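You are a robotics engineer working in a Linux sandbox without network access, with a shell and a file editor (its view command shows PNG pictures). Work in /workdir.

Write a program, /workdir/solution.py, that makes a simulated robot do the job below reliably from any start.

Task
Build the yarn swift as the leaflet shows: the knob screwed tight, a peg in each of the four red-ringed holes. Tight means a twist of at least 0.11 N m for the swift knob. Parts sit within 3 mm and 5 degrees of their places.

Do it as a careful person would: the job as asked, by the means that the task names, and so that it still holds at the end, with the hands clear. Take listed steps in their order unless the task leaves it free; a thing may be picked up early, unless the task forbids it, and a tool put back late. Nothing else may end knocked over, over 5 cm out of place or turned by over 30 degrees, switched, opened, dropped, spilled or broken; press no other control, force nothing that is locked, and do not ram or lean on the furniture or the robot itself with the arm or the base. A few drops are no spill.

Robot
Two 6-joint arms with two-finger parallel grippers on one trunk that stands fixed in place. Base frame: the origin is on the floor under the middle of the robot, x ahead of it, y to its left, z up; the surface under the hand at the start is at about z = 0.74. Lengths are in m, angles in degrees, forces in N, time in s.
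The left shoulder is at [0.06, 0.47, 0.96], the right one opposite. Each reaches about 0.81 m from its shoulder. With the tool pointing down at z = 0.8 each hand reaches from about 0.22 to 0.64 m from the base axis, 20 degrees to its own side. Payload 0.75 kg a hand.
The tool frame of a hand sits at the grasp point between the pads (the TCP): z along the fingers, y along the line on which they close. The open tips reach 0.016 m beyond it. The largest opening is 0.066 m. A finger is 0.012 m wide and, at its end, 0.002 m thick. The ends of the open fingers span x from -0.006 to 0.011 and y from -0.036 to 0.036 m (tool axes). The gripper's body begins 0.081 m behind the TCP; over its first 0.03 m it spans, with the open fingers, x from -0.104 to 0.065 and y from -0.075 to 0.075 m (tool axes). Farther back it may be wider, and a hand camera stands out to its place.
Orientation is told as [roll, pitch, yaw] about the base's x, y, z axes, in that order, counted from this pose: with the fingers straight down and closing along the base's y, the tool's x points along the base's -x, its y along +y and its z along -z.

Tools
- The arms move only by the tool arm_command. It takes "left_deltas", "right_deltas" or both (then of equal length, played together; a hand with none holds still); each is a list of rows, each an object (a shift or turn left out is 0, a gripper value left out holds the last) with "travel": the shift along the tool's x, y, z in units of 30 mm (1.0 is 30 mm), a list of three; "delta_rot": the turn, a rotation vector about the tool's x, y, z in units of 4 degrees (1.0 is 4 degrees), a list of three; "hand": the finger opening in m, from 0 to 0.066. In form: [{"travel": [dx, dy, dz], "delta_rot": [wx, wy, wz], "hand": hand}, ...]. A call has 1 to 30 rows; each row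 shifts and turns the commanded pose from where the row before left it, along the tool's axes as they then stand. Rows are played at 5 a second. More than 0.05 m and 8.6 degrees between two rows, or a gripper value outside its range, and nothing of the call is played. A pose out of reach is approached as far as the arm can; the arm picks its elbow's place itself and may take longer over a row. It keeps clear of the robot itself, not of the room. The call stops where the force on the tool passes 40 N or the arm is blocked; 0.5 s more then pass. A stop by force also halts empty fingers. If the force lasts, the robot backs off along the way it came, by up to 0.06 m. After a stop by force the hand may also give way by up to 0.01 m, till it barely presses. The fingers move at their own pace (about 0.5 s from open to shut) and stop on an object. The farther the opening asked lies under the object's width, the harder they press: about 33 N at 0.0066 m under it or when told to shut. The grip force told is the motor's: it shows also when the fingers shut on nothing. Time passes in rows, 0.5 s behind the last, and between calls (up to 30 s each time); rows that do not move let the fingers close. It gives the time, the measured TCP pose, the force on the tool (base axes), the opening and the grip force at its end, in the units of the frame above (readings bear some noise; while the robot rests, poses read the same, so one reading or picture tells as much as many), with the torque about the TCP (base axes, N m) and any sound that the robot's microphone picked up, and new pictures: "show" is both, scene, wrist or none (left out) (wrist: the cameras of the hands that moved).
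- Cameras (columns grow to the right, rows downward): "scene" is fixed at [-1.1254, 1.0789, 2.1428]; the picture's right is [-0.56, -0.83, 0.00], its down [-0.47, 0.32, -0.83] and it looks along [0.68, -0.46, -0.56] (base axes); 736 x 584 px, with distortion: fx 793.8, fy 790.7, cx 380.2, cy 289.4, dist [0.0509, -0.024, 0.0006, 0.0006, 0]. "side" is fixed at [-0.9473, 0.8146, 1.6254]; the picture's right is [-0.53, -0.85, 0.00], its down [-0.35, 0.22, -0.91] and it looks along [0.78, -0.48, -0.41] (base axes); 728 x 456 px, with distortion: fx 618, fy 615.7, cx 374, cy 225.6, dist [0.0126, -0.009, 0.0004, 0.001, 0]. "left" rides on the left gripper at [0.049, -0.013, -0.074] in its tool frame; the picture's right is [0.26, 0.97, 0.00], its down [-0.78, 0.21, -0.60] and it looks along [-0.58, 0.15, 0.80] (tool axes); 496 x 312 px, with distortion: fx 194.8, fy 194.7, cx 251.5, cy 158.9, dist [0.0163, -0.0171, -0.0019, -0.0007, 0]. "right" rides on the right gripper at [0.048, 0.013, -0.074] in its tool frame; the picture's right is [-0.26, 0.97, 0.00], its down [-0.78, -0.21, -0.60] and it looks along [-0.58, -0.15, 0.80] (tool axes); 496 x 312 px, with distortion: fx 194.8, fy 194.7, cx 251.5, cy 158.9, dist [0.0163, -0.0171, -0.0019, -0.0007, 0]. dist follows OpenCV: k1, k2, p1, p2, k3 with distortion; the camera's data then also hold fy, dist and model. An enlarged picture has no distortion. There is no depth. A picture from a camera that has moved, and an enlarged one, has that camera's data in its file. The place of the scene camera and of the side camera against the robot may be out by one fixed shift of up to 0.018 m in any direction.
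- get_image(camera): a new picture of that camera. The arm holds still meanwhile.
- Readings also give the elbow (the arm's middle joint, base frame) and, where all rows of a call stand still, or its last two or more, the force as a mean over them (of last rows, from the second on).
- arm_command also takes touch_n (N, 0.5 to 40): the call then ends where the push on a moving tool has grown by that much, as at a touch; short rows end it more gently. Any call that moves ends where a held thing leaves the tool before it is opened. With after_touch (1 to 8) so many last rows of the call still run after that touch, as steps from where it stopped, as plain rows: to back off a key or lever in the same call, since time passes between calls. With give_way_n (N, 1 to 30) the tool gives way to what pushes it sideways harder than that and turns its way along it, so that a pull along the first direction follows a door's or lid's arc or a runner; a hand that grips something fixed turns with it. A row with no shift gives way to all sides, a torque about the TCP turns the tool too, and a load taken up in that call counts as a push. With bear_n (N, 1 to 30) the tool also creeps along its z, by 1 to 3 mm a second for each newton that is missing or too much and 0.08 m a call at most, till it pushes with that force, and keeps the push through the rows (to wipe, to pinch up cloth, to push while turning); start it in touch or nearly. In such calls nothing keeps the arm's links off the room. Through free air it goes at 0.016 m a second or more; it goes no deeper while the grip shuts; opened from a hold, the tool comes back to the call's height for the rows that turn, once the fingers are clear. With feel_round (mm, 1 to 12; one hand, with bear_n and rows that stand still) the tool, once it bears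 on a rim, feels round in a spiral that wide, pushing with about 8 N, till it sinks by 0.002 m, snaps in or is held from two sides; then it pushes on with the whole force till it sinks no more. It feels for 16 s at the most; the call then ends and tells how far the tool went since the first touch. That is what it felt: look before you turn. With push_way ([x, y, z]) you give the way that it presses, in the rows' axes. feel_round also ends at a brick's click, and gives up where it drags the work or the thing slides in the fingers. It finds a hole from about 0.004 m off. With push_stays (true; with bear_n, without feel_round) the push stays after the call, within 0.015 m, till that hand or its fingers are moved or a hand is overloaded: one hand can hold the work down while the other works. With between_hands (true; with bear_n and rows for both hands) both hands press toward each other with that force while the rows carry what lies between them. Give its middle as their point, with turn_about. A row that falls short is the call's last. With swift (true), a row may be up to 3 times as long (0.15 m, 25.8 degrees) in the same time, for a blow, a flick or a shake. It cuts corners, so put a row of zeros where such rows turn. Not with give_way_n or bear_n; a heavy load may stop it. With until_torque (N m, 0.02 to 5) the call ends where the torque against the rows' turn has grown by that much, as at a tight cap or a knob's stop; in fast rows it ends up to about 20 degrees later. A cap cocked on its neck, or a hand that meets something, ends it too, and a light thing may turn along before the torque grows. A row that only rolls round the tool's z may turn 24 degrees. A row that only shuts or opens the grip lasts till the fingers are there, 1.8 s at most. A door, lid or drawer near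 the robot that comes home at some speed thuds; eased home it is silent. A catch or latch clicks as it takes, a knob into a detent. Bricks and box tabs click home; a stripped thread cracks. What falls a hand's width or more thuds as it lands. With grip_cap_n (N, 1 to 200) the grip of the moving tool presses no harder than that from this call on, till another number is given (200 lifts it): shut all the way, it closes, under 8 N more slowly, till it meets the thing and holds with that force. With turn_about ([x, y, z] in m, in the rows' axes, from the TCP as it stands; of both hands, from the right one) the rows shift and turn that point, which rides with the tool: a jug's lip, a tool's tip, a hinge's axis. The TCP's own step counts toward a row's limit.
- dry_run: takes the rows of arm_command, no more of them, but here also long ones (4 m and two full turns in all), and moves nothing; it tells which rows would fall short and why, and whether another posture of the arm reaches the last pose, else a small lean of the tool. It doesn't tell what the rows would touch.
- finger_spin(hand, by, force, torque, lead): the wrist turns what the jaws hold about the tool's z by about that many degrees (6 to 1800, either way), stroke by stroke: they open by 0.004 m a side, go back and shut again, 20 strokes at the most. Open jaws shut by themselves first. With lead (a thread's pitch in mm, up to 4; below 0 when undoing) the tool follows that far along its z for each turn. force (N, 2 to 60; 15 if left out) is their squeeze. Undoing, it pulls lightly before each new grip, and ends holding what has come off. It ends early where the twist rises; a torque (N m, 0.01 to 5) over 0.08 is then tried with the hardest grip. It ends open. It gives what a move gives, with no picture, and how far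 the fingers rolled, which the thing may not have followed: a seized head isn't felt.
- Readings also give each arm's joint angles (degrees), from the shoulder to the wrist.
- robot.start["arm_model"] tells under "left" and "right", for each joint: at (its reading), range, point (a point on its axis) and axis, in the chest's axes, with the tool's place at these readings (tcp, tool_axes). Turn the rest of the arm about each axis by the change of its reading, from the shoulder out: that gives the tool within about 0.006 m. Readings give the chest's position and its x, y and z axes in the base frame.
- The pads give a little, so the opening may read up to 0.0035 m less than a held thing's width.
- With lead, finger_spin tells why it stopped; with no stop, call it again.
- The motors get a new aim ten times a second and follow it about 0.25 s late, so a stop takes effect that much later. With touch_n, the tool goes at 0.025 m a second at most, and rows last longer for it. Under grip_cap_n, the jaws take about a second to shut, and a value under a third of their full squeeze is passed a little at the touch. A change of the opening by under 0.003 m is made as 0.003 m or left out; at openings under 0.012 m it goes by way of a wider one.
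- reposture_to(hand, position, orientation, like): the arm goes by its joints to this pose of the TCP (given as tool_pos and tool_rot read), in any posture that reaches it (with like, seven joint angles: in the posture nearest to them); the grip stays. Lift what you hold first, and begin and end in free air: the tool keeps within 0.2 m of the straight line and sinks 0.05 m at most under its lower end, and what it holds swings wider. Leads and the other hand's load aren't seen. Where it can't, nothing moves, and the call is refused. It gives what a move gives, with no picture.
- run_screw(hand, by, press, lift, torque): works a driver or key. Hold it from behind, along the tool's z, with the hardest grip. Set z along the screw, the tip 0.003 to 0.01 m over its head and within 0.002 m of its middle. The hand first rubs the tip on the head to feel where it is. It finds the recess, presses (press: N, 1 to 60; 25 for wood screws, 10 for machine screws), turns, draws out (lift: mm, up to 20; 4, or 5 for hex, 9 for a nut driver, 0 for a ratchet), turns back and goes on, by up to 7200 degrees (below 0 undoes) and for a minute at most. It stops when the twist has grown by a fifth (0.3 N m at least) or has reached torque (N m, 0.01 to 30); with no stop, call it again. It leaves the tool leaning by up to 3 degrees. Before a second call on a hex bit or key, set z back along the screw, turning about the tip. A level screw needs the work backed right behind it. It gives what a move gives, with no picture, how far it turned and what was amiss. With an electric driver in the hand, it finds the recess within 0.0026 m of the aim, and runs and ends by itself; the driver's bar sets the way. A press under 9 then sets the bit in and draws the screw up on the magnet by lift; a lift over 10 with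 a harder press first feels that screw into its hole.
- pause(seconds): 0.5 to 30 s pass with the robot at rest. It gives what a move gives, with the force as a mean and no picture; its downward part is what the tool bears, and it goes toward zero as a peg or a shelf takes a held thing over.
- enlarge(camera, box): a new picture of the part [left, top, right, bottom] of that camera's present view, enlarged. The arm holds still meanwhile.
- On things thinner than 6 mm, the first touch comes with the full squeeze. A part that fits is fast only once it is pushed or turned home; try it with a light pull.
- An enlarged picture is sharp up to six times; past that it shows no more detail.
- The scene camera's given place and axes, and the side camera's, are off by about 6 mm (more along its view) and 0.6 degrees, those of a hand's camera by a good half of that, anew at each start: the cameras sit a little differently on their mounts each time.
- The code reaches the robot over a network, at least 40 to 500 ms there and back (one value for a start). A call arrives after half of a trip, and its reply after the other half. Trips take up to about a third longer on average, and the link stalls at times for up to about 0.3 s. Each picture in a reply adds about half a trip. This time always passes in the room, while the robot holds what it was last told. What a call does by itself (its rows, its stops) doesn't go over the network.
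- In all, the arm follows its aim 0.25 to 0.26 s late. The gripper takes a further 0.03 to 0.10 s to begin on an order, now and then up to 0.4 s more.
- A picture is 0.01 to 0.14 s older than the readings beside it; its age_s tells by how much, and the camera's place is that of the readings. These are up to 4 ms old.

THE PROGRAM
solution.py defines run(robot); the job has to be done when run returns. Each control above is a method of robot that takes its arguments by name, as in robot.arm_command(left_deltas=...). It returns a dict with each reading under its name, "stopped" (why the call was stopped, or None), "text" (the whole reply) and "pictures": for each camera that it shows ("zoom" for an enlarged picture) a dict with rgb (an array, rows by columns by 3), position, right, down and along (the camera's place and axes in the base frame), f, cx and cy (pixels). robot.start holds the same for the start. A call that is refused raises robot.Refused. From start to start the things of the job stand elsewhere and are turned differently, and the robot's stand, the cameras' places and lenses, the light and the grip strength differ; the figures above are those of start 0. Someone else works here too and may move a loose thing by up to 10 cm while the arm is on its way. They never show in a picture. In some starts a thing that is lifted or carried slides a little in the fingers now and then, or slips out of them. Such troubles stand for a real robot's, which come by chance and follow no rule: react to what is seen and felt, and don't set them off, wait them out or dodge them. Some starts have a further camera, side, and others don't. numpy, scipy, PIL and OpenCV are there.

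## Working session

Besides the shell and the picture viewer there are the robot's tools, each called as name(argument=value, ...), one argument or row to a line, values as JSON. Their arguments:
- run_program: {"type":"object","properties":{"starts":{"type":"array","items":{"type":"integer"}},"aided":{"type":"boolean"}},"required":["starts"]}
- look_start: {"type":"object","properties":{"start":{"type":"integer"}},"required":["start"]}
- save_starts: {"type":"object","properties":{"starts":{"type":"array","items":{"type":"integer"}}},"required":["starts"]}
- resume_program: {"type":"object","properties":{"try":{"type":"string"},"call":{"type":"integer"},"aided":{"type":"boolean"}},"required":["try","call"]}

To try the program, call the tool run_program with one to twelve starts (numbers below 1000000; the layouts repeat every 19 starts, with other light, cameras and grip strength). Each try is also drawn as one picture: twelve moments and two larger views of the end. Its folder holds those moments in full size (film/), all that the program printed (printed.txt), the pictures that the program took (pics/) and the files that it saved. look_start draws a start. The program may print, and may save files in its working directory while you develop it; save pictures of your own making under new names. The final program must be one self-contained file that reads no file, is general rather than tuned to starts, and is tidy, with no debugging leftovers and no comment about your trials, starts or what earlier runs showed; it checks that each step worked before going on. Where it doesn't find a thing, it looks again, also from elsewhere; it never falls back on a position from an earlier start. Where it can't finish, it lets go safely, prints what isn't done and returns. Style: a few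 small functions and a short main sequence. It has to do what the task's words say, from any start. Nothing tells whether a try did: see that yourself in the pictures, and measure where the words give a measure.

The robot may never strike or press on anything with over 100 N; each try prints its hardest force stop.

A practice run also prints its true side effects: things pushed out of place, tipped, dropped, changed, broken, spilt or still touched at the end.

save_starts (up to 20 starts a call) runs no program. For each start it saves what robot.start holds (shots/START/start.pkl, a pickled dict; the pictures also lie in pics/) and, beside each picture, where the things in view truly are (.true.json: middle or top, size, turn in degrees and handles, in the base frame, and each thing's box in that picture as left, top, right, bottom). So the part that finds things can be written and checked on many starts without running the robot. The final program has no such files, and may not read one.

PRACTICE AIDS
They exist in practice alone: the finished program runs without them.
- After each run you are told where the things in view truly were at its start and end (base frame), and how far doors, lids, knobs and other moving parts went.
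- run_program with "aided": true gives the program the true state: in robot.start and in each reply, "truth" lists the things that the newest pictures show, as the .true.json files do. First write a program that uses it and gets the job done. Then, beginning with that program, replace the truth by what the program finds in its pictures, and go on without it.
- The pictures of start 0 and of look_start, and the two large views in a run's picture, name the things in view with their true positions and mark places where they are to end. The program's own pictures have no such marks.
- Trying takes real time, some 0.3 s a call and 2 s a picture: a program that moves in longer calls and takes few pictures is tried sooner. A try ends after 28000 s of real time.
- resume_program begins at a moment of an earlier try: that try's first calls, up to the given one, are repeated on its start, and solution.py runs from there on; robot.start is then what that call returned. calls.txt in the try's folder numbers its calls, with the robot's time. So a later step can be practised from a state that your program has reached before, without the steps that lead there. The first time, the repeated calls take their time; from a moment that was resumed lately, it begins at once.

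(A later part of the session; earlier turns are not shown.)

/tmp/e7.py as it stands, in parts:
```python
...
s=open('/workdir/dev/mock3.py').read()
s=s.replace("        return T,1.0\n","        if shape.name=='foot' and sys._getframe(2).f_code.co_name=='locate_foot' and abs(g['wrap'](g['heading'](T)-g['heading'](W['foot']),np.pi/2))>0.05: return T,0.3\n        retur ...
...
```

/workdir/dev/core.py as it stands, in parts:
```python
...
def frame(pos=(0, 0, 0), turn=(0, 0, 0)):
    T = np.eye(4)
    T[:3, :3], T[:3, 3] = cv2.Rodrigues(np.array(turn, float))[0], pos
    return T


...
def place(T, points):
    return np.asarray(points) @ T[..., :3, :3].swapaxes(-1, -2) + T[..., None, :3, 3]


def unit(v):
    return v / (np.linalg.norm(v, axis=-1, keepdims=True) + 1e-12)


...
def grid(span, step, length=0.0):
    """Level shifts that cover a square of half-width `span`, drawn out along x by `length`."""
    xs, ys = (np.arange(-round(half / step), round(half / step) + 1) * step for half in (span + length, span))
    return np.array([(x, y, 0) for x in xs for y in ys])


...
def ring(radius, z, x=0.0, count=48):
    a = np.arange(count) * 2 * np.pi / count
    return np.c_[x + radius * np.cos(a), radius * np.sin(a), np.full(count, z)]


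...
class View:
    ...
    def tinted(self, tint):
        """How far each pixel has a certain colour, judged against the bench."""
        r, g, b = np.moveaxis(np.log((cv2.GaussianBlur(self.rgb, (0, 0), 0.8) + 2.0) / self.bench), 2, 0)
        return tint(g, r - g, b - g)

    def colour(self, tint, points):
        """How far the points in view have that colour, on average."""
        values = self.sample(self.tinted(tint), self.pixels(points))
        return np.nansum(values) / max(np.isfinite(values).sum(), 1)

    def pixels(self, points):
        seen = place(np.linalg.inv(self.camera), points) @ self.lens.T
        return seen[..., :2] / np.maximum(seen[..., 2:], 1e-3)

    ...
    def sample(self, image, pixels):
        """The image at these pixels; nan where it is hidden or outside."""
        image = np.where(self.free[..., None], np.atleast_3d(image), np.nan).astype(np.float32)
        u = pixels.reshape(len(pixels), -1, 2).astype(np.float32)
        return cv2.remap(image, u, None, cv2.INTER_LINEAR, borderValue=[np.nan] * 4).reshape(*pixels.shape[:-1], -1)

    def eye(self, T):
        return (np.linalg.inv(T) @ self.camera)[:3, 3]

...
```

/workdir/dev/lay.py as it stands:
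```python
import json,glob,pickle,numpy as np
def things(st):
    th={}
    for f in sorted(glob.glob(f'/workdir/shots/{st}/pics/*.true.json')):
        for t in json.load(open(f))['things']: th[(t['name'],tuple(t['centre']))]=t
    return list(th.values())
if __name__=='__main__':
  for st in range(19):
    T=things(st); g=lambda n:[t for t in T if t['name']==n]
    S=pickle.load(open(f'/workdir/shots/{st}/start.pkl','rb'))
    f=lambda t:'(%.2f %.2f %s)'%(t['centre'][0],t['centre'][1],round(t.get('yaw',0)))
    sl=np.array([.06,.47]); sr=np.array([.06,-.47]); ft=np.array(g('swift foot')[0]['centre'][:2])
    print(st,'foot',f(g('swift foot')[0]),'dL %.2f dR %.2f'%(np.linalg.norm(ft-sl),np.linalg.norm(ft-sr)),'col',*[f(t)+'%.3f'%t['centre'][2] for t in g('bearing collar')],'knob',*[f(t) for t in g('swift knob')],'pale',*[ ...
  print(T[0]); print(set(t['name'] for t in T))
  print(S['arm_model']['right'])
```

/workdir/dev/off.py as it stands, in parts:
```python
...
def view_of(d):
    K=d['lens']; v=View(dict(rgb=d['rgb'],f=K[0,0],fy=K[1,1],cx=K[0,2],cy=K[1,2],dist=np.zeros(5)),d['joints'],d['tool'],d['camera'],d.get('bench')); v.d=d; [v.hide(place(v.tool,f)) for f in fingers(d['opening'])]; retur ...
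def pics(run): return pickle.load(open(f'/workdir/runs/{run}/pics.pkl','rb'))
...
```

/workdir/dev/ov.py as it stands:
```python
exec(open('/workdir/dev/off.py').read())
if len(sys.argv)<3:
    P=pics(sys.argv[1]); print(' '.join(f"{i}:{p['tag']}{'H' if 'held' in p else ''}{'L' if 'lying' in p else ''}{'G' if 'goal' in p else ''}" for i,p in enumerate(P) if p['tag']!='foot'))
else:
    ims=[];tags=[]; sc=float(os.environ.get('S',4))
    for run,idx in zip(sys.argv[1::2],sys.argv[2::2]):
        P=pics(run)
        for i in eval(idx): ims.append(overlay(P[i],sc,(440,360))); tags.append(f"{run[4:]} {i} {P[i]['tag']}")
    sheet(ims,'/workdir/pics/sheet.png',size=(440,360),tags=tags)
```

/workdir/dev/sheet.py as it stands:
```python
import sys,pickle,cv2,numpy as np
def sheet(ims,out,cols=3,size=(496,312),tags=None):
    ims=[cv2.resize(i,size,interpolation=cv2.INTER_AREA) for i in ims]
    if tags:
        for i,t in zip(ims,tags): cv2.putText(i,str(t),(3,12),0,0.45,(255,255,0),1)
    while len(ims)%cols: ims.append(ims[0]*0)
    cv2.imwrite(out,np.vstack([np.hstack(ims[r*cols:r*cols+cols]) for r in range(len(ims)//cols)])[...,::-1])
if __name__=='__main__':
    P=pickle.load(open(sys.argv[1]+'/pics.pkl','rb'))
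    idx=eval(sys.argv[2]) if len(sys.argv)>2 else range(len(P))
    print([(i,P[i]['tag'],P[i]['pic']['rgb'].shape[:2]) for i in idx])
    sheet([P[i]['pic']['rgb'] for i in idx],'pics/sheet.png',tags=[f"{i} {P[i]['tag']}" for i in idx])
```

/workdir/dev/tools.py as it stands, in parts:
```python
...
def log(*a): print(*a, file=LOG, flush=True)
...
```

```bash
cd /workdir && awk '/== peg 3/,/== peg 4/' runs/034_start77/log.txt | tail -22 | sed 's/  */ /g' | cut -c1-170; echo; awk '/== peg 2/,/== peg 3/' runs/034_start80/log.txt | awk '/ring 0.77/,/TROUBLE/' | sed 's/  */ /g' | cut -c1-170
```

```text
 r 1 1104.4 at [267. -23.8 861.2] yaw -2.5 tilt [-14.8 0.4] lag [-1.3 -1.2 -3.1] [-0.1 -0.3 -0. -0.1 -0.3 -0.1] F [0.1, -0.7, 0.5] open 0.0145 
 r 1 1105.6 at [267.6 -24.3 860.8] yaw -2.5 tilt [-14.7 0.4] lag [-1.5 -1.4 -3.5] [-0.1 -0.3 -0.1 -0.1 -0.2 -0.2] F [-1.1, -2.3, 1.0] open 0.0145 
 r 1 1106.8 at [267.5 -24.7 859.5] yaw -2.5 tilt [-14.7 0.6] lag [-1.8 -2. -2.7] [-0.1 -0.3 -0.1 -0.1 -0.5 -0.3] F [-0.8, -2.1, 1.5] open 0.0145 
 r 1 1107.9 at [267.6 -25. 857.9] yaw -2.6 tilt [-14.7 0.8] lag [-2.2 -3. -4.3] [-0.2 -0.4 -0.2 0. -0.5 -0.5] F [-1.4, -3.6, 0.5] open 0.0145 
 r 1 1109.1 at [267.8 -24.7 857. ] yaw -2.6 tilt [-14.7 0.8] lag [-2. -2.7 -3.2] [-0.1 -0.3 -0. -0. -0.7 -0.4] F [-0.1, -1.9, 2.5] open 0.0145 
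 r 1 1110.3 at [267.7 -24.5 855.6] yaw -2.5 tilt [-14.6 0.8] lag [-2.1 -2.5 -2.6] [-0.1 -0.3 0. -0.2 -0.8 -0.2] F [-1.2, -1.9, 2.1] open 0.0145 
 r 1 1111.4 at [267.8 -24.2 853.1] yaw -2.4 tilt [-14.6 0.7] lag [-2. -2.2 -3.2] [-0.1 -0.4 0.1 -0.2 -0.7 -0.1] F [0.3, -1.3, 2.3] open 0.0145 
 r 1 1112.6 at [267.6 -24.3 850.4] yaw -2.3 tilt [-14.6 0.9] lag [-2.2 -2.3 -3.9] [-0.2 -0.5 0.2 -0.2 -0.9 -0. ] F [-2.0, -2.6, 1.2] open 0.0145 
 r 1 1113.8 at [268. -23.3 849. ] yaw -2.3 tilt [-14.6 0.6] lag [-1.9 -1.3 -3.3] [-0.1 -0.5 0.3 -0.2 -0.7 -0. ] F [-1.8, -2.5, 1.9] open 0.0145 
 r 1 1115.0 at [268.3 -22.4 847.6] yaw -2.2 tilt [-14.6 0.4] lag [-1.5 -0.4 -2.6] [-0.1 -0.5 0.4 -0.3 -0.6 0.2] F [0.3, 1.6, 1.6] open 0.0145 
 r 1 1116.1 at [268.5 -22. 846.1] yaw -2.1 tilt [-14.6 0.3] lag [-1.3 -0. -2.1] [-0.1 -0.5 0.4 -0.3 -0.6 0.2] F [0.0, 0.6, 2.6] open 0.0145 
 r 1 1117.3 at [268.3 -23.1 843.8] yaw -2.1 tilt [-14.5 0.4] lag [-1.5 -1.1 -2.4] [-0. -0.3 0.2 -0.4 -0.5 0.4] F [-1.1, -0.3, 2.1] open 0.0145 
 r 1 1118.5 at [268. -23. 842.4] yaw -2.1 tilt [-14.5 0.4] lag [-1.8 -1. -1.8] [-0.1 -0.3 0.2 -0.4 -0.6 0.4] F [-0.6, 0.3, 2.2] open 0.0145 
 r 1 1119.6 at [268.1 -22.9 840.9] yaw -2.2 tilt [-14.4 0.4] lag [-1.7 -0.8 -1.3] [-0. -0.3 0.4 -0.6 -0.8 0.4] F [0.4, 0.5, 2.9] open 0.0145 
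held peg 0.66 [-0.19 -0.03 0.07] [ 0. 0. -0.] [15.2 0.5 58.9]
ring 0.35 [264.9 -21.8 794.1] yaw -1.9 tilt [ 0.3 -0. ]
SEAT peg 0 off [-3. -0.1] F 2.9 [268.5 -23.4 797.6] yaw -2.1 tilt [0. 0.]
 r 0 1121.0 at [268.4 -23.8 838.6] yaw -2.0 tilt [-14.6 0.6] lag [-1.4 -1.8 -3.6] [-0.1 -0.5 0.2 -0.2 -0.6 0.3] F [0.5, 2.0, 2.0] open 0.0295 
 r 1 1122.2 at [268.6 -23.1 841.2] yaw -2.1 tilt [-14.5 0.6] lag [ -2.4 -6.6 -18.7] [ 0. -1.9 -0.4 -0.2 -0.2 0.2] F [1.3, 2.7, -2.8] open 0.0295 
 r 9 1125.0 at [270.4 -22.7 890.7] yaw -2.4 tilt [-14.8 0.6] lag [ -0.6 -6.1 -19.2] [ 0.1 -1.7 -0.8 0.2 0. -0.3] F [1.0, 1.0, -4.0] open 0.0295 
ring 0.53 [267.5 -22.4 797.6] yaw -2.1 tilt [0. 0.]
== peg 4 483.0 1125.0 1388

ring 0.77 [ 289.8 -115.7 797.4] yaw 36.1 tilt [0. 0.]
 r 1 1019.7 at [ 292.8 -114.4 877. ] yaw 36.1 tilt [-11.4 -8.6] lag [-2. -1. -2.9] [-0. -0.3 0. -0.5 -0.4 0.4] F [1.5, 0.6, 1.8] open 0.0146 
 r 1 1020.9 at [ 292.7 -114.3 873. ] yaw 36.1 tilt [-11.7 -9.1] lag [-2.1 -0.9 -1.9] [ 0. -0.1 -0.2 -0.6 -0.1 0.5] F [0.2, 1.3, 2.3] open 0.0146 
 r 1 1022.1 at [ 292.8 -114.2 868.9] yaw 36.1 tilt [-11.7 -9.1] lag [-2. -0.5 -1.9] [ 0. -0.2 -0.1 -0.8 -0.2 0.6] F [0.8, -0.6, 2.3] open 0.0146 
 r 1 1023.3 at [ 293.7 -114.2 865.8] yaw 36.1 tilt [-11.9 -9. ] lag [-1.1 -0.2 -2. ] [ 0.1 -0.3 0.1 -0.6 -0.2 0.5] F [0.4, 0.9, 2.4] open 0.0146 
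 r 1 1024.5 at [ 292.4 -115.4 864.1] yaw 36.0 tilt [-11.8 -8.8] lag [-1.4 -1. -3.8] [ 0.1 -0.4 -0. -0.6 -0.1 0.4] F [1.1, 1.9, 0.9] open 0.0146 
 r 1 1025.8 at [ 292.3 -115.5 863.9] yaw 36.0 tilt [-11.8 -8.8] lag [-1.8 -2. -4. ] [ 0.1 -0.3 -0.2 -0.6 -0.1 0.4] F [-0.1, -1.8, 1.2] open 0.0146 
 r 1 1026.9 at [ 293.1 -115.7 864. ] yaw 36.4 tilt [-12.1 -8.7] lag [-1.4 -3.2 -3.9] [ 0.1 -0.2 -0.4 -0. -0.1 0.4] F [-0.1, -0.5, 1.4] open 0.0146 
 r 1 1028.1 at [ 292.8 -115.4 863.6] yaw 36.5 tilt [-12.1 -8.6] lag [-1.2 -4.1 -4.2] [ 0.1 -0.2 -0.5 0.2 -0.2 0.5] F [-1.8, -2.9, 0.7] open 0.0146 
 r 1 1029.3 at [ 291.6 -114.7 863. ] yaw 36.1 tilt [-11.7 -8.8] lag [-2.1 -4.4 -4.9] [ 0.1 -0.2 -0.6 -0.3 -0.2 0.7] F [-1.4, -3.1, 0.5] open 0.0146 
 r 1 1030.5 at [ 291.7 -114.5 863. ] yaw 36.1 tilt [-11.7 -8.8] lag [-3.1 -4.5 -4.9] [ 0. -0.2 -0.6 -0.3 -0.4 0.6] F [-3.0, -2.8, 0.7] open 0.0146 
 r 1 1031.7 at [ 291.7 -114.7 861.9] yaw 36.1 tilt [-11.6 -8.7] lag [-4.1 -4.7 -5.9] [-0.1 -0.3 -0.6 -0.3 -0.4 0.6] F [-1.8, -3.7, 1.0] open 0.0146 
 r 1 1032.9 at [ 293.2 -112.7 862.5] yaw 36.1 tilt [-12. -9.3] lag [-3.6 -3. -5.3] [-0.1 -0.2 -0.7 -0.3 0.2 0.4] F [-0.9, -0.2, 1.6] open 0.0146 
 r 1 1034.1 at [ 294.2 -113.7 862.4] yaw 36.2 tilt [-12.1 -9.2] lag [-2.2 -2.3 -5.4] [-0.1 -0.4 -0.5 -0.1 0.2 0.4] F [-1.2, -1.1, 1.1] open 0.0146 
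 r 1 1035.3 at [ 294.2 -113.9 862.3] yaw 36.1 tilt [-12.1 -9.2] lag [-0.8 -1.6 -5.5] [ 0.1 -0.6 -0.3 -0.1 0.3 0.4] F [-0.1, 1.6, 0.4] open 0.0146 
 r 1 1036.5 at [ 293.3 -114.6 861.6] yaw 36.0 tilt [-12. -9.] lag [-0.3 -1.6 -6.3] [ 0.1 -0.8 -0.2 -0.1 0.3 0.4] F [0.8, 2.4, 0.2] open 0.0146 
 r 1 1037.7 at [ 292.9 -115.1 861.1] yaw 36.1 tilt [-11.9 -9. ] lag [ 0.1 -2.1 -6.8] [ 0.2 -0.8 -0.2 -0.2 0.3 0.5] F [2.1, 3.0, -0.1] open 0.0146 
 r 1 1038.9 at [ 291.5 -115.6 859.7] yaw 36.0 tilt [-11.8 -8.9] lag [-1.2 -3. -6.1] [ 0.1 -0.6 -0.4 -0.2 0.2 0.4] F [1.2, 2.1, 1.4] open 0.0146 
 r 1 1040.1 at [ 291.4 -115.7 859.6] yaw 36.0 tilt [-11.8 -8.9] lag [-2.3 -4. -6.2] [ 0.1 -0.4 -0.7 -0.2 0.2 0.2] F [-0.4, -0.1, 0.4] open 0.0146 
 r 1 1041.3 at [ 291.5 -115.6 859.6] yaw 36.0 tilt [-11.8 -8.9] lag [-3.4 -4.9 -6.2] [-0. -0.2 -1. -0.1 0.3 0. ] F [-1.4, -2.7, 0.0] open 0.0146 
 r 1 1042.5 at [ 292. -115.7 857.5] yaw 35.9 tilt [-11.7 -8.7] lag [-3.7 -5.7 -6.3] [ 0. -0.2 -1. -0.2 0. -0. ] F [-2.5, -4.8, 0.8] open 0.0146 
 r 1 1043.7 at [ 292.1 -114.8 855.8] yaw 35.9 tilt [-11.6 -8.7] lag [-4.2 -5.7 -6. ] [-0. -0.2 -0.8 -0.3 -0.3 -0.1] F [-1.9, -4.8, 1.9] open 0.0146 
 r 1 1044.9 at [ 292.5 -114.1 854.2] yaw 36.0 tilt [-11.7 -8.7] lag [-3.8 -5. -5.6] [-0. -0.2 -0.7 -0.2 -0.3 0. ] F [-2.8, -4.4, 1.0] open 0.0146 
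 r 1 1046.1 at [ 292.9 -113.3 853.4] yaw 36.3 tilt [-11.7 -8.9] lag [-3.4 -4.2 -4.4] [-0. -0.2 -0.5 -0.3 -0.4 0.4] F [-1.7, -3.2, 2.5] open 0.0146 
 r 1 1047.4 at [ 292.8 -113.1 851.2] yaw 36.3 tilt [-11.6 -8.8] lag [-3.5 -4. -4.7] [-0. -0.3 -0.4 -0.4 -0.5 0.5] F [-2.4, -4.6, 2.0] open 0.0146 
 r 1 1048.6 at [ 293. -112.4 849. ] yaw 36.5 tilt [-11.6 -9. ] lag [-3.2 -3.3 -4.9] [-0. -0.3 -0.4 -0.5 -0.4 0.7] F [-0.2, -0.3, 2.3] open 0.0146 
 r 1 1049.8 at [ 293.1 -111.5 848.7] yaw 36.4 tilt [-11.7 -9.1] lag [-3.1 -2.4 -3.2] [-0.1 -0.2 -0.3 -0.5 -0.4 0.6] F [0.1, -1.2, 2.8] open 0.0146 
 r 1 1051.0 at [ 293.4 -110.9 847.5] yaw 36.4 tilt [-11.9 -9.3] lag [-2.8 -1.8 -2.4] [-0.1 -0.1 -0.2 -0.4 -0.4 0.5] F [-1.9, 0.5, 3.0] open 0.0146 
 r 1 1052.2 at [ 293.5 -110.7 845.3] yaw 36.4 tilt [-11.9 -9.4] lag [-2.8 -1.6 -2.5] [-0.1 -0.1 -0.3 -0.5 -0.2 0.6] F [-0.7, -0.2, 2.8] open 0.0146 
 r 1 1053.4 at [ 293.4 -110.4 843.8] yaw 36.4 tilt [-11.9 -9.4] lag [-2.9 -1.3 -2. ] [-0.1 -0.1 -0.2 -0.5 -0.3 0.5] F [0.0, 0.2, 3.6] open 0.0146 
 r 1 1054.6 at [ 293.5 -110.4 842.6] yaw 36.5 tilt [-11.9 -9.4] lag [-2.8 -1.3 -1.2] [-0.1 0. -0.2 -0.5 -0.4 0.6] F [-0.4, 1.3, 3.3] open 0.0146 
 r 1 1055.8 at [ 293.4 -110.1 840.8] yaw 36.3 tilt [-11.9 -9.4] lag [-2.9 -1. -1. ] [-0.2 -0. -0.1 -0.5 -0.5 0.3] F [-0.9, -0.5, 4.5] open 0.0146 
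 r 1 1057.0 at [ 293.2 -109.7 839.7] yaw 36.2 tilt [-12. -9.6] lag [-3.1 -0.6 -0.1] [-0.2 0.1 -0.2 -0.4 -0.4 0.1] F [-2.3, -1.4, 8.3] open 0.0146 
held peg 0.42 [-0.07 -0.11 0.11] [-0.01 0. -0. ] [17.6 0.3 56.7]
ring 0.62 [ 285.3 -115. 794.7] yaw 36.2 tilt [-0.2 -0.6]
SEAT peg 0 off [-7.79 -0.49] F 8.3 [ 290.4 -115.3 797.5] yaw 36.1 tilt [0. 0.]
 r 1 1058.4 at [ 292.4 -109. 841.1] yaw 36.2 tilt [-12.2 -9.7] lag [ -4.7 -5.8 -14.5] [-0.2 -1.4 -0.8 0.2 0.1 -0.3] F [1.2, 1.6, -2.4] open 0.0146 
 r 5 1060.4 at [ 291.6 -109.7 863.8] yaw 36.7 tilt [-12. -9.6] lag [ -5.4 -6.5 -16.8] [-0.2 -1.5 -1.2 0.1 0.4 0.3] F [-0.9, 0.2, -4.5] open 0.0146 
 r 2 1061.8 at [ 287.8 -120.5 871.5] yaw 36.3 tilt [-10.6 -7.2] lag [ -4.8 -6. -15.3] [-0.1 -1.4 -1. -0.3 0.1 0.3] F [1.2, 1.9, -3.0] open 0.0146 
held peg 0.6 [ 1.04 -0.28 0.23] [-0.4 0. 0. ] [16.6 0.1 56.7]
ring 0.56 [ 287.4 -111.3 797.5] yaw 36.1 tilt [0. 0.]
 r 1 1063.2 at [ 289.8 -115.2 874.9] yaw 36.1 tilt [-11.2 -8.2] lag [ -3.9 -6.7 -11.9] [ 0.1 -0.9 -1. -0.2 -0.1 0.3] F [-0.6, -0.8, -1.0] open 0.0146 
 r 1 1064.4 at [ 289.5 -112.9 875.8] yaw 36.1 tilt [-11.4 -8.6] lag [ -3.5 -6.5 -11. ] [ 0.1 -0.8 -0.8 -0.2 -0.3 0.4] F [0.5, 0.4, -1.7] open 0.0146 
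 r 1 1065.6 at [ 290.7 -109.2 876.5] yaw 36.0 tilt [-11.9 -9.7] lag [-1.9 -2.8 -5.4] [ 0. -0.5 -0.2 -0.3 -0.4 0.3] F [1.0, 0.7, 1.4] open 0.0146 
 r 1 1066.8 at [ 288.6 -112.7 872.9] yaw 36.0 tilt [-11.7 -9.3] lag [-2.5 -3. -9.1] [-0. -1. -0.3 -0.2 -0.1 -0. ] F [3.0, 5.1, -2.0] open 0.0146 
 r 1 1068.0 at [ 289. -111.2 872.7] yaw 36.4 tilt [-11.8 -9.8] lag [-2.2 -1.2 -5.2] [-0.1 -0.6 -0.1 -0.3 -0.1 0.4] F [2.5, 3.1, 1.0] open 0.0146 
 r 1 1069.2 at [ 287.8 -114.3 869.8] yaw 36.1 tilt [-11.7 -9.3] lag [-3.1 -2.4 -8.1] [-0.2 -0.8 -0.5 -0.1 0.1 -0. ] F [0.9, 1.1, -1.5] open 0.0146 
 r 1 1070.4 at [ 287.9 -113.7 870. ] yaw 36.1 tilt [-11.8 -9.5] lag [-3.7 -2.5 -4.6] [-0.2 -0.2 -0.5 -0.1 -0.1 -0.1] F [0.4, -1.6, 1.1] open 0.0146 
 r 1 1071.6 at [ 288.4 -112.5 868.3] yaw 36.1 tilt [-11.9 -9.7] lag [-3.8 -1.5 -3. ] [-0.3 -0. -0.5 -0.1 0. -0.2] F [-0.4, -1.3, 1.9] open 0.0146 
 r 1 1072.8 at [ 288.6 -113.6 863.3] yaw 36.3 tilt [-11.6 -9.3] lag [-3.8 -1.9 -5. ] [-0.3 -0.3 -0.5 -0.2 -0. 0.1] F [-1.0, -4.1, 0.2] open 0.0146 
 r 1 1074.0 at [ 288.4 -114.1 861.5] yaw 36.2 tilt [-11.4 -9.1] lag [-4.1 -2.6 -4.8] [-0.2 -0.3 -0.4 -0.3 -0.4 0.4] F [-1.9, -2.4, 1.5] open 0.0146 
 r 1 1075.2 at [ 288.5 -113.8 860.6] yaw 36.2 tilt [-11.4 -8.9] lag [-4.4 -3.3 -5.7] [-0.2 -0.4 -0.4 -0.3 -0.6 0.4] F [-2.8, -4.4, 0.8] open 0.0146 
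 r 1 1076.4 at [ 290.1 -111.1 861.3] yaw 36.4 tilt [-11.8 -9.9] lag [-3.3 -1.4 -5. ] [-0.1 -0.3 -0.5 -0.4 0.3 0.7] F [0.6, 0.5, 1.2] open 0.0146 
 r 1 1077.5 at [ 290.3 -112.4 860.9] yaw 35.8 tilt [-11.9 -9.4] lag [-1.9 -0.8 -5.3] [-0.2 -0.6 -0.2 -0. 0.1 -0.1] F [0.5, 0.5, 0.7] open 0.0146 
 r 1 1078.8 at [ 289. -113.3 859.8] yaw 36.2 tilt [-11.6 -9.3] lag [-1.8 -0.9 -6.5] [-0.1 -0.8 -0.1 -0.2 0.2 0.4] F [1.5, 3.3, -0.3] open 0.0146 
 r 1 1080.0 at [ 288.5 -113.7 859. ] yaw 36.2 tilt [-11.6 -9.5] lag [-2.2 -1.3 -5.3] [-0.1 -0.5 -0.3 -0.4 0.2 0.6] F [0.6, 2.9, 0.9] open 0.0146 
 r 1 1081.1 at [ 288.9 -113.2 858.9] yaw 36.2 tilt [-11.7 -9.7] lag [-2. -1. -3.4] [-0. -0.2 -0.3 -0.5 0.2 0.8] F [1.1, 1.1, 2.2] open 0.0146 
 r 1 1082.3 at [ 288.8 -113.1 858.4] yaw 36.3 tilt [-11.7 -9.8] lag [-2. -0.8 -1.9] [ 0. 0. -0.4 -0.6 0.3 1. ] F [0.9, 1.5, 1.8] open 0.0146 
 r 1 1083.5 at [ 288.9 -114.5 856.9] yaw 35.8 tilt [-11.7 -9.2] lag [-1.8 -1.6 -3.4] [ 0. -0.2 -0.4 -0.4 0.2 0.4] F [-0.4, -1.4, 1.7] open 0.0146 
 r 1 1084.7 at [ 288.5 -114.3 856.7] yaw 35.8 tilt [-11.7 -9.2] lag [-2.1 -2.6 -3.6] [ 0. -0.1 -0.6 -0.3 0.3 0.2] F [-1.5, -2.5, 0.9] open 0.0146 
 r 1 1085.9 at [ 288. -114.7 855.6] yaw 35.7 tilt [-11.6 -9. ] lag [-2.9 -4. -4.7] [ 0. -0.1 -0.8 -0.2 0.2 -0.1] F [-2.0, -4.5, 0.3] open 0.0146 
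 r 1 1087.1 at [ 287.9 -114.8 854.5] yaw 35.8 tilt [-11.6 -9. ] lag [-3. -4.1 -3.8] [-0. 0. -0.8 -0.2 0.1 -0.1] F [-0.7, -2.5, 1.9] open 0.0146 
 r 1 1088.3 at [ 288.5 -114.2 853. ] yaw 35.8 tilt [-11.6 -9. ] lag [-2.4 -3.5 -3.3] [ 0. -0. -0.6 -0.3 -0. 0. ] F [-0.9, -1.1, 1.6] open 0.0146 
 r 1 1089.5 at [ 288.5 -114. 851.2] yaw 35.8 tilt [-11.6 -9. ] lag [-2.4 -3.3 -3. ] [ 0. -0. -0.5 -0.3 -0.1 0. ] F [-0.4, -1.6, 1.5] open 0.0146 
 r 1 1090.7 at [ 288.9 -113.5 849.6] yaw 35.9 tilt [-11.6 -9.1] lag [-2. -2.8 -2.7] [ 0. -0.1 -0.4 -0.4 -0.2 0.2] F [-0.2, -1.9, 1.9] open 0.0146 
 r 1 1091.9 at [ 288.4 -112.2 848.7] yaw 36.3 tilt [-11.6 -9.3] lag [-2.5 -1.5 -1.6] [-0.1 0. -0.3 -0.5 -0.1 0.7] F [-0.4, -0.4, 3.0] open 0.0146 
 r 1 1093.1 at [ 288.7 -111.2 847.9] yaw 36.3 tilt [-11.7 -9.5] lag [-2.1 -0.5 -0.3] [-0.1 0.1 -0.2 -0.6 -0.1 0.7] F [0.2, 0.5, 5.4] open 0.0146 
 r 24 1098.9 at [ 289.1 -112.6 847.1] yaw 36.3 tilt [-11.9 -9.8] lag [-1.7 -0.3 -1.2] [-0.1 0.1 -0.4 -0.4 0.5 0.5] F [0.3, -0.5, 4.5] open 0.0146 
 r 1 1100.1 at [ 289.1 -112.5 847. ] yaw 36.3 tilt [-11.9 -9.8] lag [-1.7 -0.2 0.7] [-0.1 0.3 -0.3 -0.5 0.1 0.6] F [-0.2, -0.6, 7.4] open 0.0146 
 r 24 1106.0 at [ 289.5 -113.7 847. ] yaw 36.4 tilt [-11.9 -10. ] lag [-1. -0.5 0.7] [ 0.1 0.4 -0.5 -0.6 0.5 0.9] F [-1.0, -2.8, 5.4] open 0.0146 
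 r 24 1111.8 at [ 288.7 -114. 846.6] yaw 36.4 tilt [-12. -9.7] lag [-1. -0.6 0.4] [-0. 0.3 -0.3 -0.2 0.2 0.6] F [-0.7, -2.9, 5.6] open 0.0146 
 r 24 1117.6 at [ 287.8 -115.4 846.3] yaw 36.4 tilt [-11.9 -9.7] lag [-1.6 -2.2 0.1] [ 0. 0.4 -0.7 -0.2 0.3 0.7] F [-1.5, -3.3, 3.7] open 0.0146 
 r 1 1118.8 at [ 287.8 -115.3 846. ] yaw 36.4 tilt [-11.9 -9.5] lag [-1.6 -2.1 1.7] [ 0. 0.6 -0.5 -0.2 -0.1 0.6] F [-1.4, -2.3, 6.4] open 0.0146 
held peg 0.7 [-2.46 0.47 1.33] [0.44 0. 0.01] [18.6 0.6 54.8]
ring 0.42 [ 280.8 -117. 802.5] yaw 36.4 tilt [-0.1 -0.6]
SEAT peg -0.0015 off [-3.81 1.57] F 6.4 [ 288.5 -112.5 797.5] yaw 36.1 tilt [0. 0.]
 r 0 1121.1 at [ 287.9 -115.3 846.2] yaw 36.5 tilt [-12.1 -9.5] lag [-1.5 -2.1 1.9] [-0. 0.6 -0.5 -0. -0.1 0.5] F [0.5, 1.9, 0.5] open 0.0296 
 r 1 1122.3 at [ 287.5 -114.8 848.4] yaw 36.8 tilt [-11.9 -9.8] lag [ -4.1 -5.8 -13.2] [ 0. -1.3 -0.7 -0.4 0. 0.7] F [2.0, 2.2, -2.2] open 0.0296 
 r 9 1125.1 at [ 288. -114.4 895.5] yaw 36.6 tilt [-11.9 -9.7] lag [ -3.7 -5.5 -16.1] [ 0. -1.4 -1.1 -0.2 0.4 0.3] F [-0.7, -0.5, -4.6] open 0.0296 
ring 0.74 [ 289.5 -112.5 797.5] yaw 36.1 tilt [0. 0.]
TROUBLE the peg does not stand in its hole 1125.1
```

```bash
cd /workdir && cat > dev/t31.py <<'E'
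import re,glob,sys
rows=[]
for f in sorted(sum((glob.glob(f'/workdir/runs/{r}_*/log.txt') for r in sys.argv[1:]),[])):
    L=open(f).read().split('\n'); run=f.split('/')[3].replace('_start','_')
    num=lambda s:[float(x) for x in re.findall(r'-?\d+\.?\d*',s)]
    for i,l in enumerate(L):
        if l.startswith('SEAT peg'):
            v=num(l); z=num(L[i-1])[3]; h=num(L[i-2]); j=i-1; wig=0
            while not L[j].startswith('ring') or j==i-1:
                j-=1; wig+=bool(re.match(r'\s+r 24 ',L[j]))
            nxt=next(x for x in L[i+1:] if not x.startswith('  '))
            rows.append((z,run,v[1],v[2],v[3],wig,h[4-0+0] if 0 else h[1:4],'again' if nxt.startswith('held') else ''))
rows.sort()
print(len(rows))
for r in rows[:6]+rows[-45:]: print(*r)
import numpy as np
ok=np.array([r[:1]+r[2:6] for r in rows if not r[-1]]); print(np.percentile(ok,[0,1,5,25,50,75,95,99,100],axis=0).round(1))
E
python3 dev/t31.py 022 023 025 026 027 033 034
```

```text
180
789.9 034_87 -2.06 0.87 -1.2 1 [-0.37, 0.21, 0.17] 
790.9 025_62 -0.7 -2.22 -0.25 1 [0.62, 0.67, -0.05] 
791.0 034_87 -2.0 -0.12 2.9 0 [-0.14, -0.03, 0.17] 
791.1 025_62 -2.0 -2.23 -0.2 0 [0.71, -0.56, 0.25] 
791.3 025_67 -2.0 -2.0 -0.09 1 [0.71, -0.11, -0.02] 
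791.4 025_62 -1.9 -2.81 0.31 1 [0.65, 0.06, 0.05] 
793.7 026_12 -1.41 -0.05 2.3 1 [0.18, -0.08, -0.24] 
793.7 034_82 -5.74 1.03 6.9 0 [0.03, -0.11, 0.04] again
793.7 034_82 -3.58 0.46 2.7 0 [-0.33, -0.06, 0.15] 
793.7 034_82 -2.24 0.0 1.5 0 [-0.17, -0.02, 0.0] 
793.7 034_82 -2.22 0.3 1.7 1 [-0.22, -0.14, 0.18] 
793.8 025_74 0.3 -3.16 0.07 0 [0.77, -0.43, -0.18] 
793.8 034_80 -2.2 0.38 3.3 0 [-1.69, -0.03, 0.19] 
793.9 023_55 0.4 -2.23 0.2 0 [0.61, -0.53, -0.03] 
793.9 025_59 -0.2 2.81 1.45 1 [0.64, -0.88, 0.33] 
793.9 025_64 -0.1 -2.16 0.57 0 [0.54, 0.44, -0.52] 
793.9 025_71 0.3 -2.83 -0.0 0 [0.44, 0.28, -0.05] 
794.0 022_41 0.1 -1.98 0.26 0 [0.58, -0.1, -0.21] 
794.0 025_66 0.5 -2.23 0.17 0 [0.62, -0.5, -0.15] 
794.0 025_75 0.1 -2.18 0.5 1 [0.7, 0.22, -0.2] 
794.0 034_79 -1.41 -0.12 2.2 0 [-0.12, 0.01, -0.02] 
794.1 025_64 0.1 -2.16 0.58 0 [0.68, -1.03, -0.13] 
794.1 025_64 0.3 -1.41 -0.06 1 [0.41, 0.18, 0.16] 
794.1 025_70 -0.0 -3.14 0.4 0 [0.7, -0.81, 0.06] 
794.1 025_75 -0.0 -1.92 -0.56 1 [0.63, 0.1, -0.17] 
794.1 034_77 -3.0 -0.1 2.9 0 [-0.19, -0.03, 0.07] 
794.2 023_40 0.5 -0.93 -0.36 0 [0.66, -0.48, -0.03] 
794.2 023_50 0.5 -2.22 0.29 0 [0.5, -0.12, -0.53] 
794.2 023_58 0.1 -2.23 0.07 0 [0.69, -0.38, -0.25] 
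794.2 025_61 1.0 -6.29 1.19 0 [0.6, 0.94, -0.43] again
794.3 023_49 0.4 -1.39 0.24 0 [0.56, -0.08, 0.15] 
794.3 025_74 0.2 -1.87 0.71 0 [0.62, -0.94, 0.2] 
794.3 034_83 -2.97 0.4 2.7 0 [-0.06, -0.15, 0.02] 
794.5 034_79 -1.41 -0.16 1.6 1 [1.61, -0.03, -0.26] 
794.6 034_86 -2.13 0.66 2.8 0 [-0.93, 0.22, 1.26] 
794.7 023_57 0.4 -2.0 -0.14 0 [0.66, -0.31, -0.23] 
794.7 025_61 1.3 -6.3 1.13 0 [0.52, -0.04, -0.39] again
794.7 034_80 -7.79 -0.49 8.3 0 [-0.07, -0.11, 0.11] again
794.8 022_50 0.0 -3.44 1.09 0 [0.42, -4.58, -0.03] 
794.8 025_70 0.5 -2.24 0.02 1 [0.54, -0.55, 0.01] 
795.2 025_61 1.8 -1.41 0.14 1 [0.59, -1.23, 0.33] 
795.3 034_80 -7.2 0.37 7.2 0 [0.56, -0.05, 0.13] again
795.9 025_70 0.3 -2.24 0.02 0 [0.71, -1.04, -0.06] 
796.4 023_49 2.9 -5.57 0.97 0 [0.43, -0.74, -0.09] again
796.7 022_50 7.0 -8.43 0.94 4 [0.52, 3.09, 0.04] again
798.7 034_87 -6.12 1.61 7.5 0 [-0.06, -0.08, 0.01] again
799.0 034_87 -6.05 0.62 8.0 0 [-0.04, -0.09, 0.01] again
799.6 034_82 -8.89 0.99 9.1 1 [-0.98, -0.29, -0.3] 
800.6 034_82 -6.67 0.7 6.1 4 [-1.48, -0.18, 0.29] again
802.1 034_82 -6.67 0.72 9.6 4 [0.28, -0.52, 0.74] again
802.5 034_80 -3.81 1.57 6.4 4 [-2.46, 0.47, 1.33] 
[[ 7.899e+02 -8.900e+00 -4.200e+00 -1.400e+00  0.000e+00]
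 [ 7.910e+02 -3.700e+00 -3.800e+00 -8.000e-01  0.000e+00]
 [ 7.917e+02 -2.800e+00 -3.200e+00 -3.000e-01  0.000e+00]
 [ 7.925e+02 -2.000e+00 -2.200e+00  0.000e+00  0.000e+00]
 [ 7.930e+02 -9.000e-01 -2.000e+00  3.000e-01  0.000e+00]
 [ 7.936e+02 -2.000e-01 -1.000e-01  1.500e+00  1.000e+00]
 [ 7.944e+02  4.000e-01  7.000e-01  3.300e+00  1.000e+00]
 [ 7.971e+02  7.000e-01  2.000e+00  5.300e+00  1.000e+00]
 [ 8.025e+02  1.800e+00  2.800e+00  9.100e+00  4.000e+00]]
```

```bash
cd /workdir && sed -i 's/np.zeros(5)),d\[.joints.\],d\[.tool.\],d\[.camera.\],d.get(.bench.))/np.zeros(5)),d["joints"],d["tool"],d["camera"],d.get("bench"))/' dev/off.py && cat > dev/t32.py <<'E'
exec(open('/workdir/dev/off.py').read())
rows=[]
for run in sorted(r.split('/')[-1] for k in sys.argv[1:] for r in glob.glob(f'/workdir/runs/{k}_*')):
    P=pics(run)
    for i,d in enumerate(P):
        if d['tag'].startswith('peg') and 'goal' in d and 'held' in P[i+1] and 'lying' in P[i+1]:
            e=P[i+1]; near=d['goal']; sh=e['held'][1]@frame((0,0,0.014)); R=e['lying'][1]
            cam=place(np.linalg.inv(near),e['camera'][:3,3])[0]; r=place(np.linalg.inv(near),R[:3,3])[0]; s=place(np.linalg.inv(near),sh[:3,3])[0]
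            tan=(cam[0]-r[0])/(cam[2]-r[2]); ringz=r[2]-r[0]/tan
            rows.append((run[9:],i+1,round(tan,2),(s*1000).round(1),round(ringz*1000,1),round((s[2]-ringz)*1000,1),round((r[0]-s[0])*1000,1),'again' if 'goal' in P[i+2] else ''))
for r in sorted(rows,key=lambda r:r[5]): print(*r)
E
python3 dev/t32.py 034
```

```text
79 79 -0.57 [ 0.1  2.3 -3.7] -5.9 2.2 -1.4 
85 101 -0.68 [ 0.7  1.7 -5.5] -7.7 2.2 -2.2 
78 71 -0.59 [ 0.  -0.6 -4.8] -7.1 2.3 -1.4 
87 79 -0.58 [ 0.4  0.8 -4.6] -7.4 2.8 -2.0 
79 88 -0.57 [ 0.4 -0.4 -4.2] -7.3 3.0 -2.2 
86 68 -0.6 [ 0.3 -3.7 -2.9] -5.9 3.1 -2.1 
78 91 -0.59 [ 0.3 -1.  -5.6] -8.9 3.3 -2.2 
80 78 -0.62 [-0.   0.8 -4.6] -8.2 3.6 -2.2 
84 71 -0.57 [ 0.1  2.2 -5.2] -8.8 3.6 -2.2 
79 96 -0.55 [-0.6  3.5 -5.2] -8.9 3.7 -1.4 
80 58 -0.59 [-0.  -2.  -4.1] -7.9 3.8 -2.2 
82 93 -0.58 [ 0.  -1.9 -4.1] -7.9 3.8 -2.2 
85 91 -0.7 [-0.8  2.1 -4.3] -8.3 3.9 -1.9 
78 81 -0.61 [ 0.3 -0.5 -4.9] -9.0 4.1 -2.8 
85 81 -0.65 [-0.5  2.5 -5.2] -9.3 4.1 -2.2 
86 60 -0.59 [-0.4 -4.2 -5.1] -9.1 4.1 -2.0 
76 80 -0.55 [-0.1  0.6 -5.4] -9.6 4.2 -2.2 
77 64 -0.59 [-0.5 -0.8 -6. ] -10.2 4.2 -2.0 
84 91 -0.6 [-1.1 -1.7 -4.3] -8.5 4.2 -1.4 
76 64 -0.57 [-0.2 -0.2 -5.2] -9.4 4.3 -2.2 
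86 76 -0.59 [-0.4  2.2 -4.6] -8.9 4.3 -2.1 
80 88 -0.61 [-0.5  3.1 -3.5] -7.9 4.4 -2.2 
87 89 -0.57 [-0.5  0.1 -6.2] -10.6 4.4 -2.0 
76 72 -0.55 [-0.2 -2.4 -5.7] -10.2 4.5 -2.2 
85 71 -0.67 [-0.1 -0.2 -5.1] -9.6 4.5 -2.9 
83 65 -0.67 [-1.1  1.9 -5. ] -9.6 4.6 -2.0 
84 61 -0.61 [-0.7 -0.6 -4.2] -8.9 4.7 -2.2 
82 85 -0.56 [ 0.9 -2.7 -3.8] -8.6 4.8 -3.6 
78 61 -0.59 [-0.2  0.4 -4.7] -9.7 5.0 -2.8 
79 71 -0.56 [-1.4 -2.2 -3.4] -8.4 5.0 -1.4 
82 77 -0.59 [-0.7  2.4 -3.9] -8.8 5.0 -2.2 
77 56 -0.58 [-0.9  3.  -4.8] -9.8 5.1 -2.0 
83 73 -0.65 [-0.3  2.3 -4.8] -9.9 5.1 -3.0 
83 82 -0.66 [-1.4 -5.6 -5.6] -10.8 5.2 -2.0 
87 65 -0.57 [-0.9 -5.9 -7.5] -12.8 5.3 -2.1 
77 80 -0.58 [-1.1  4.3 -4.9] -10.2 5.4 -2.0 
83 57 -0.67 [-0.7  2.6 -3.3] -8.8 5.5 -3.0 
87 99 -0.57 [-0.2  1.5 -5.3] -11.0 5.7 -3.0 
84 81 -0.6 [-0.6  1.1 -4.7] -10.5 5.8 -2.8 
82 64 -0.54 [ 2.4 -6.  -3.9] -10.0 6.1 -5.7 again
82 101 -0.56 [-1.3 -1.1 -3.7] -10.0 6.3 -2.2 
77 72 -0.57 [-0.7  1.5 -3.5] -9.9 6.4 -3.0 
76 89 -0.55 [-1.4  3.7 -5. ] -11.6 6.6 -2.2 
86 85 -0.58 [-1.9  5.  -3.8] -10.5 6.7 -2.0 
80 66 -0.55 [ 3.8  3.8 -2.8] -9.9 7.2 -7.8 again
80 86 -0.56 [ 1.8  2.3 -2. ] -11.5 9.6 -7.2 again
82 68 -0.55 [-0.1 -0.5  2.9] -9.4 12.3 -6.7 again
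87 75 -0.54 [-0.8  3.4  1.4] -11.3 12.7 -6.1 again
87 77 -0.55 [-0.9  4.8  1.7] -11.0 12.7 -6.1 again
82 66 -0.55 [-0.8  0.3  4.5] -9.1 13.5 -6.7 again
82 70 -0.51 [1.7 0.3 2. ] -12.0 14.0 -8.9 
80 68 -0.58 [-5.1 -0.7  5. ] -10.2 15.3 -3.8 
```

```bash
cd /workdir
cat dev/state.py dev/x9.py; cat > dev/t33.py <<'E'
exec(open('/workdir/dev/off.py').read())
rows=[];ims=[];tags=[]
for run in sorted(r.split('/')[-1] for k in sys.argv[1:] for r in glob.glob(f'/workdir/runs/{k}_*')):
    P=pics(run)
    for i,d in enumerate(P):
        if d['tag'].startswith('peg') and 'lying' in d and d['lying'][0]=='red ring' and ('held' not in d or 'goal' in d):
            v=view_of(d); T=d['lying'][1]; pts=ring(0.0088,0)
            far=v.colour(scarlet, place(T, pts[pts @ unit(v.eye(T) * (1, 1, 0)) < -0.006]))
            l=v.sample(v.tinted(lambda l,r,b:l),v.pixels(place(T,grid(0.003,0.001))))
            rd=v.colour(lambda l,r,b:r,place(T,grid(0.003,0.001)))
            rows.append(('empty' if 'goal' in d else 'check',run[9:],i,d['tag'],round(float(far),2),round(float(np.nanmin(l)),2),round(float(np.nanmean(l)),2),round(float(np.nanmax(l)-np.nanmin(l)),2),round(float(rd),2)))
for k in ('check','empty'):
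    A=np.array([r[4:] for r in rows if r[0]==k]); print(k,len(A)); print(np.nanpercentile(A,[0,2,10,50,90,98,100],axis=0).T)
print([r for r in rows if r[1]=='80' and r[0]=='check'])
print(sorted([r for r in rows if r[0]=='check'],key=lambda r:-r[7])[:8])
E
python3 dev/t33.py 025 034; S=4 python3 dev/ov.py 034_start80 "[59,69,71,79]" 034_start77 "[73,65]"
```

```text
"""state.py run call_time -> dev/st.py : the arms' state for a resumed try"""
import sys,pickle,numpy as np
run,t=sys.argv[1],float(sys.argv[2]); n=int(run.split('start')[1])
P=pickle.load(open(f'/workdir/runs/{run}/pics.pkl','rb')); R=pickle.load(open(f'/workdir/runs/{run}/rec.pkl','rb'))
s=pickle.load(open(f'/workdir/shots/{n}/start.pkl','rb'))
keep={k:v for k,v in s.items() if k.startswith(('left_','right_','chest','arm_model'))}
keep['pictures']={k:{a:np.array(s['pictures'][k][a]).tolist() for a in ('position','right','down','along')} for k in ('left','right')}
arms={}
for side in ('left','right'):
    p=[p for p in P if p['side']==side][-1]; r=[r for r in R if r['side']==side and r['t']<=t][-1]
    arms[side]=dict(offsets=p['offsets'].tolist(),mount=p['mount'].tolist(),bench=np.array(p['bench']).tolist(),aim=r['aim'].tolist())
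open('/workdir/dev/st.py','w').write(f'''
FIRST={keep!r}
SAVED={arms!r}
def resumed(robot):
    class Fake: start=FIRST
    out=[]
    for side in ('left','right'):
        a=Arm(Fake,side); a.robot,a.reply=robot,robot.start
        for k,v in SAVED[side].items(): setattr(a,k,np.array(v))
        out.append(a)
    return out
''')

def snap(arm, name):
    v = arm.look(); cv2.imwrite(name + '.png', v.rgb[..., ::-1].astype(np.uint8)); return v
def regrip(arm, name):
    arm.travel(raised(FREE @ pointing((0, 0, 0.0195), 0), 0.1), height=0.86, hand=OPEN)
    v = snap(arm, name + 'z')
    sc, T = v.search(PALE, turns(FREE, np.arange(-6, 6.1, 1)), np.array([(0, y, 0) for y in np.arange(-0.06, 0.07, 0.002)]), 0.003)
    face = v.search(RING, [T @ upright((0.15, 0, 0.016))], grid(0.008, 0.001, 0.04) @ T[:3, :3].T, 0.0012)
    grip = pointing((-0.028, 0, 0.018), 0)
    arm.go(raised(T @ grip, 0.03)); arm.lower(T, np.linalg.inv(grip), mouth=0.02, care=0.003); arm.play([], hand=0.0)
    log('RESULT', name, 'face', round(face[0], 2), 'width', arm.opening(), desc(T), round(sc, 2))
    arm.rise(0.035)
def variant(arm, name, angle, at, x=-0.028, step=0.004):
    aslant = frame((x, 0, 0.02), (-angle * DEG, 0, 0)) @ pointing((0, 0, 0), 0)
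    arm.go(raised(FREE @ aslant, 0.035), step=0.02)
    left = arm.lower(FREE, np.linalg.inv(aslant), care=0.004)
    log('LEFT', name, left, arm.push()); snap(arm, name + 'a')
    arm.play([], hand=at); snap(arm, name + 'b')
    arm.go(frame(FREE[:3, :3] @ (0, 0.06, 0)) @ arm.commanded(), step=step); snap(arm, name + 'd')
    release(arm, 0)
    regrip(arm, name)
def run(robot):
    L, R = resumed(robot); TAG[0] = 'roll'
    variant(L, 'B', 50, 0.0305, 0)
    for name in 'CDEFGH': variant(L, name, 50, 0.0305)
check 94
[[ 0.    0.    0.    0.    0.    0.19  0.96]
 [-3.48 -1.72 -0.86 -0.57 -0.36 -0.27 -0.15]
 [-2.44 -1.23 -0.68 -0.37 -0.14 -0.07  0.01]
 [ 0.12  0.14  0.22  0.35  0.48  1.15  2.49]
 [-0.07 -0.06 -0.04  0.01  0.04  0.1   0.53]]
empty 103
[[ 0.    0.    0.35  1.    1.    1.    1.  ]
 [-3.02 -2.9  -2.49 -1.83 -1.42 -0.65 -0.43]
 [-2.25 -2.08 -2.   -1.44 -1.02 -0.49 -0.35]
 [ 0.16  0.26  0.65  1.05  1.5   2.23  2.63]
 [-0.01  0.    0.03  0.11  0.2   0.23  0.25]]
[('check', '80', 59, 'peg 1', 0.0, -0.51, -0.3, 0.36, 0.0), ('check', '80', 69, 'peg 2', 0.25, -2.24, -1.55, 1.67, 0.09), ('check', '80', 71, 'peg 2', 0.18, -3.48, -2.44, 2.49, 0.53), ('check', '80', 79, 'peg 3', 0.0, -0.47, -0.26, 0.38, 0.01), ('check', '80', 89, 'peg 4', 0.0, -0.63, -0.34, 0.56, -0.04)]
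[('check', '80', 71, 'peg 2', 0.18, -3.48, -2.44, 2.49, 0.53), ('check', '80', 69, 'peg 2', 0.25, -2.24, -1.55, 1.67, 0.09), ('check', '82', 72, 'peg 1', 0.96, -1.64, -1.18, 1.07, 0.13), ('check', '79', 89, 'peg 3', 0.0, -0.57, -0.24, 0.57, -0.01), ('check', '80', 89, 'peg 4', 0.0, -0.63, -0.34, 0.56, -0.04), ('check', '84', 62, 'peg 1', 0.0, -0.88, -0.54, 0.55, 0.04), ('check', '70', 100, 'peg 4', 0.0, -0.53, -0.21, 0.51, -0.05), ('check', '65', 83, 'peg 3', 0.0, -0.7, -0.45, 0.5, 0.02)]
```

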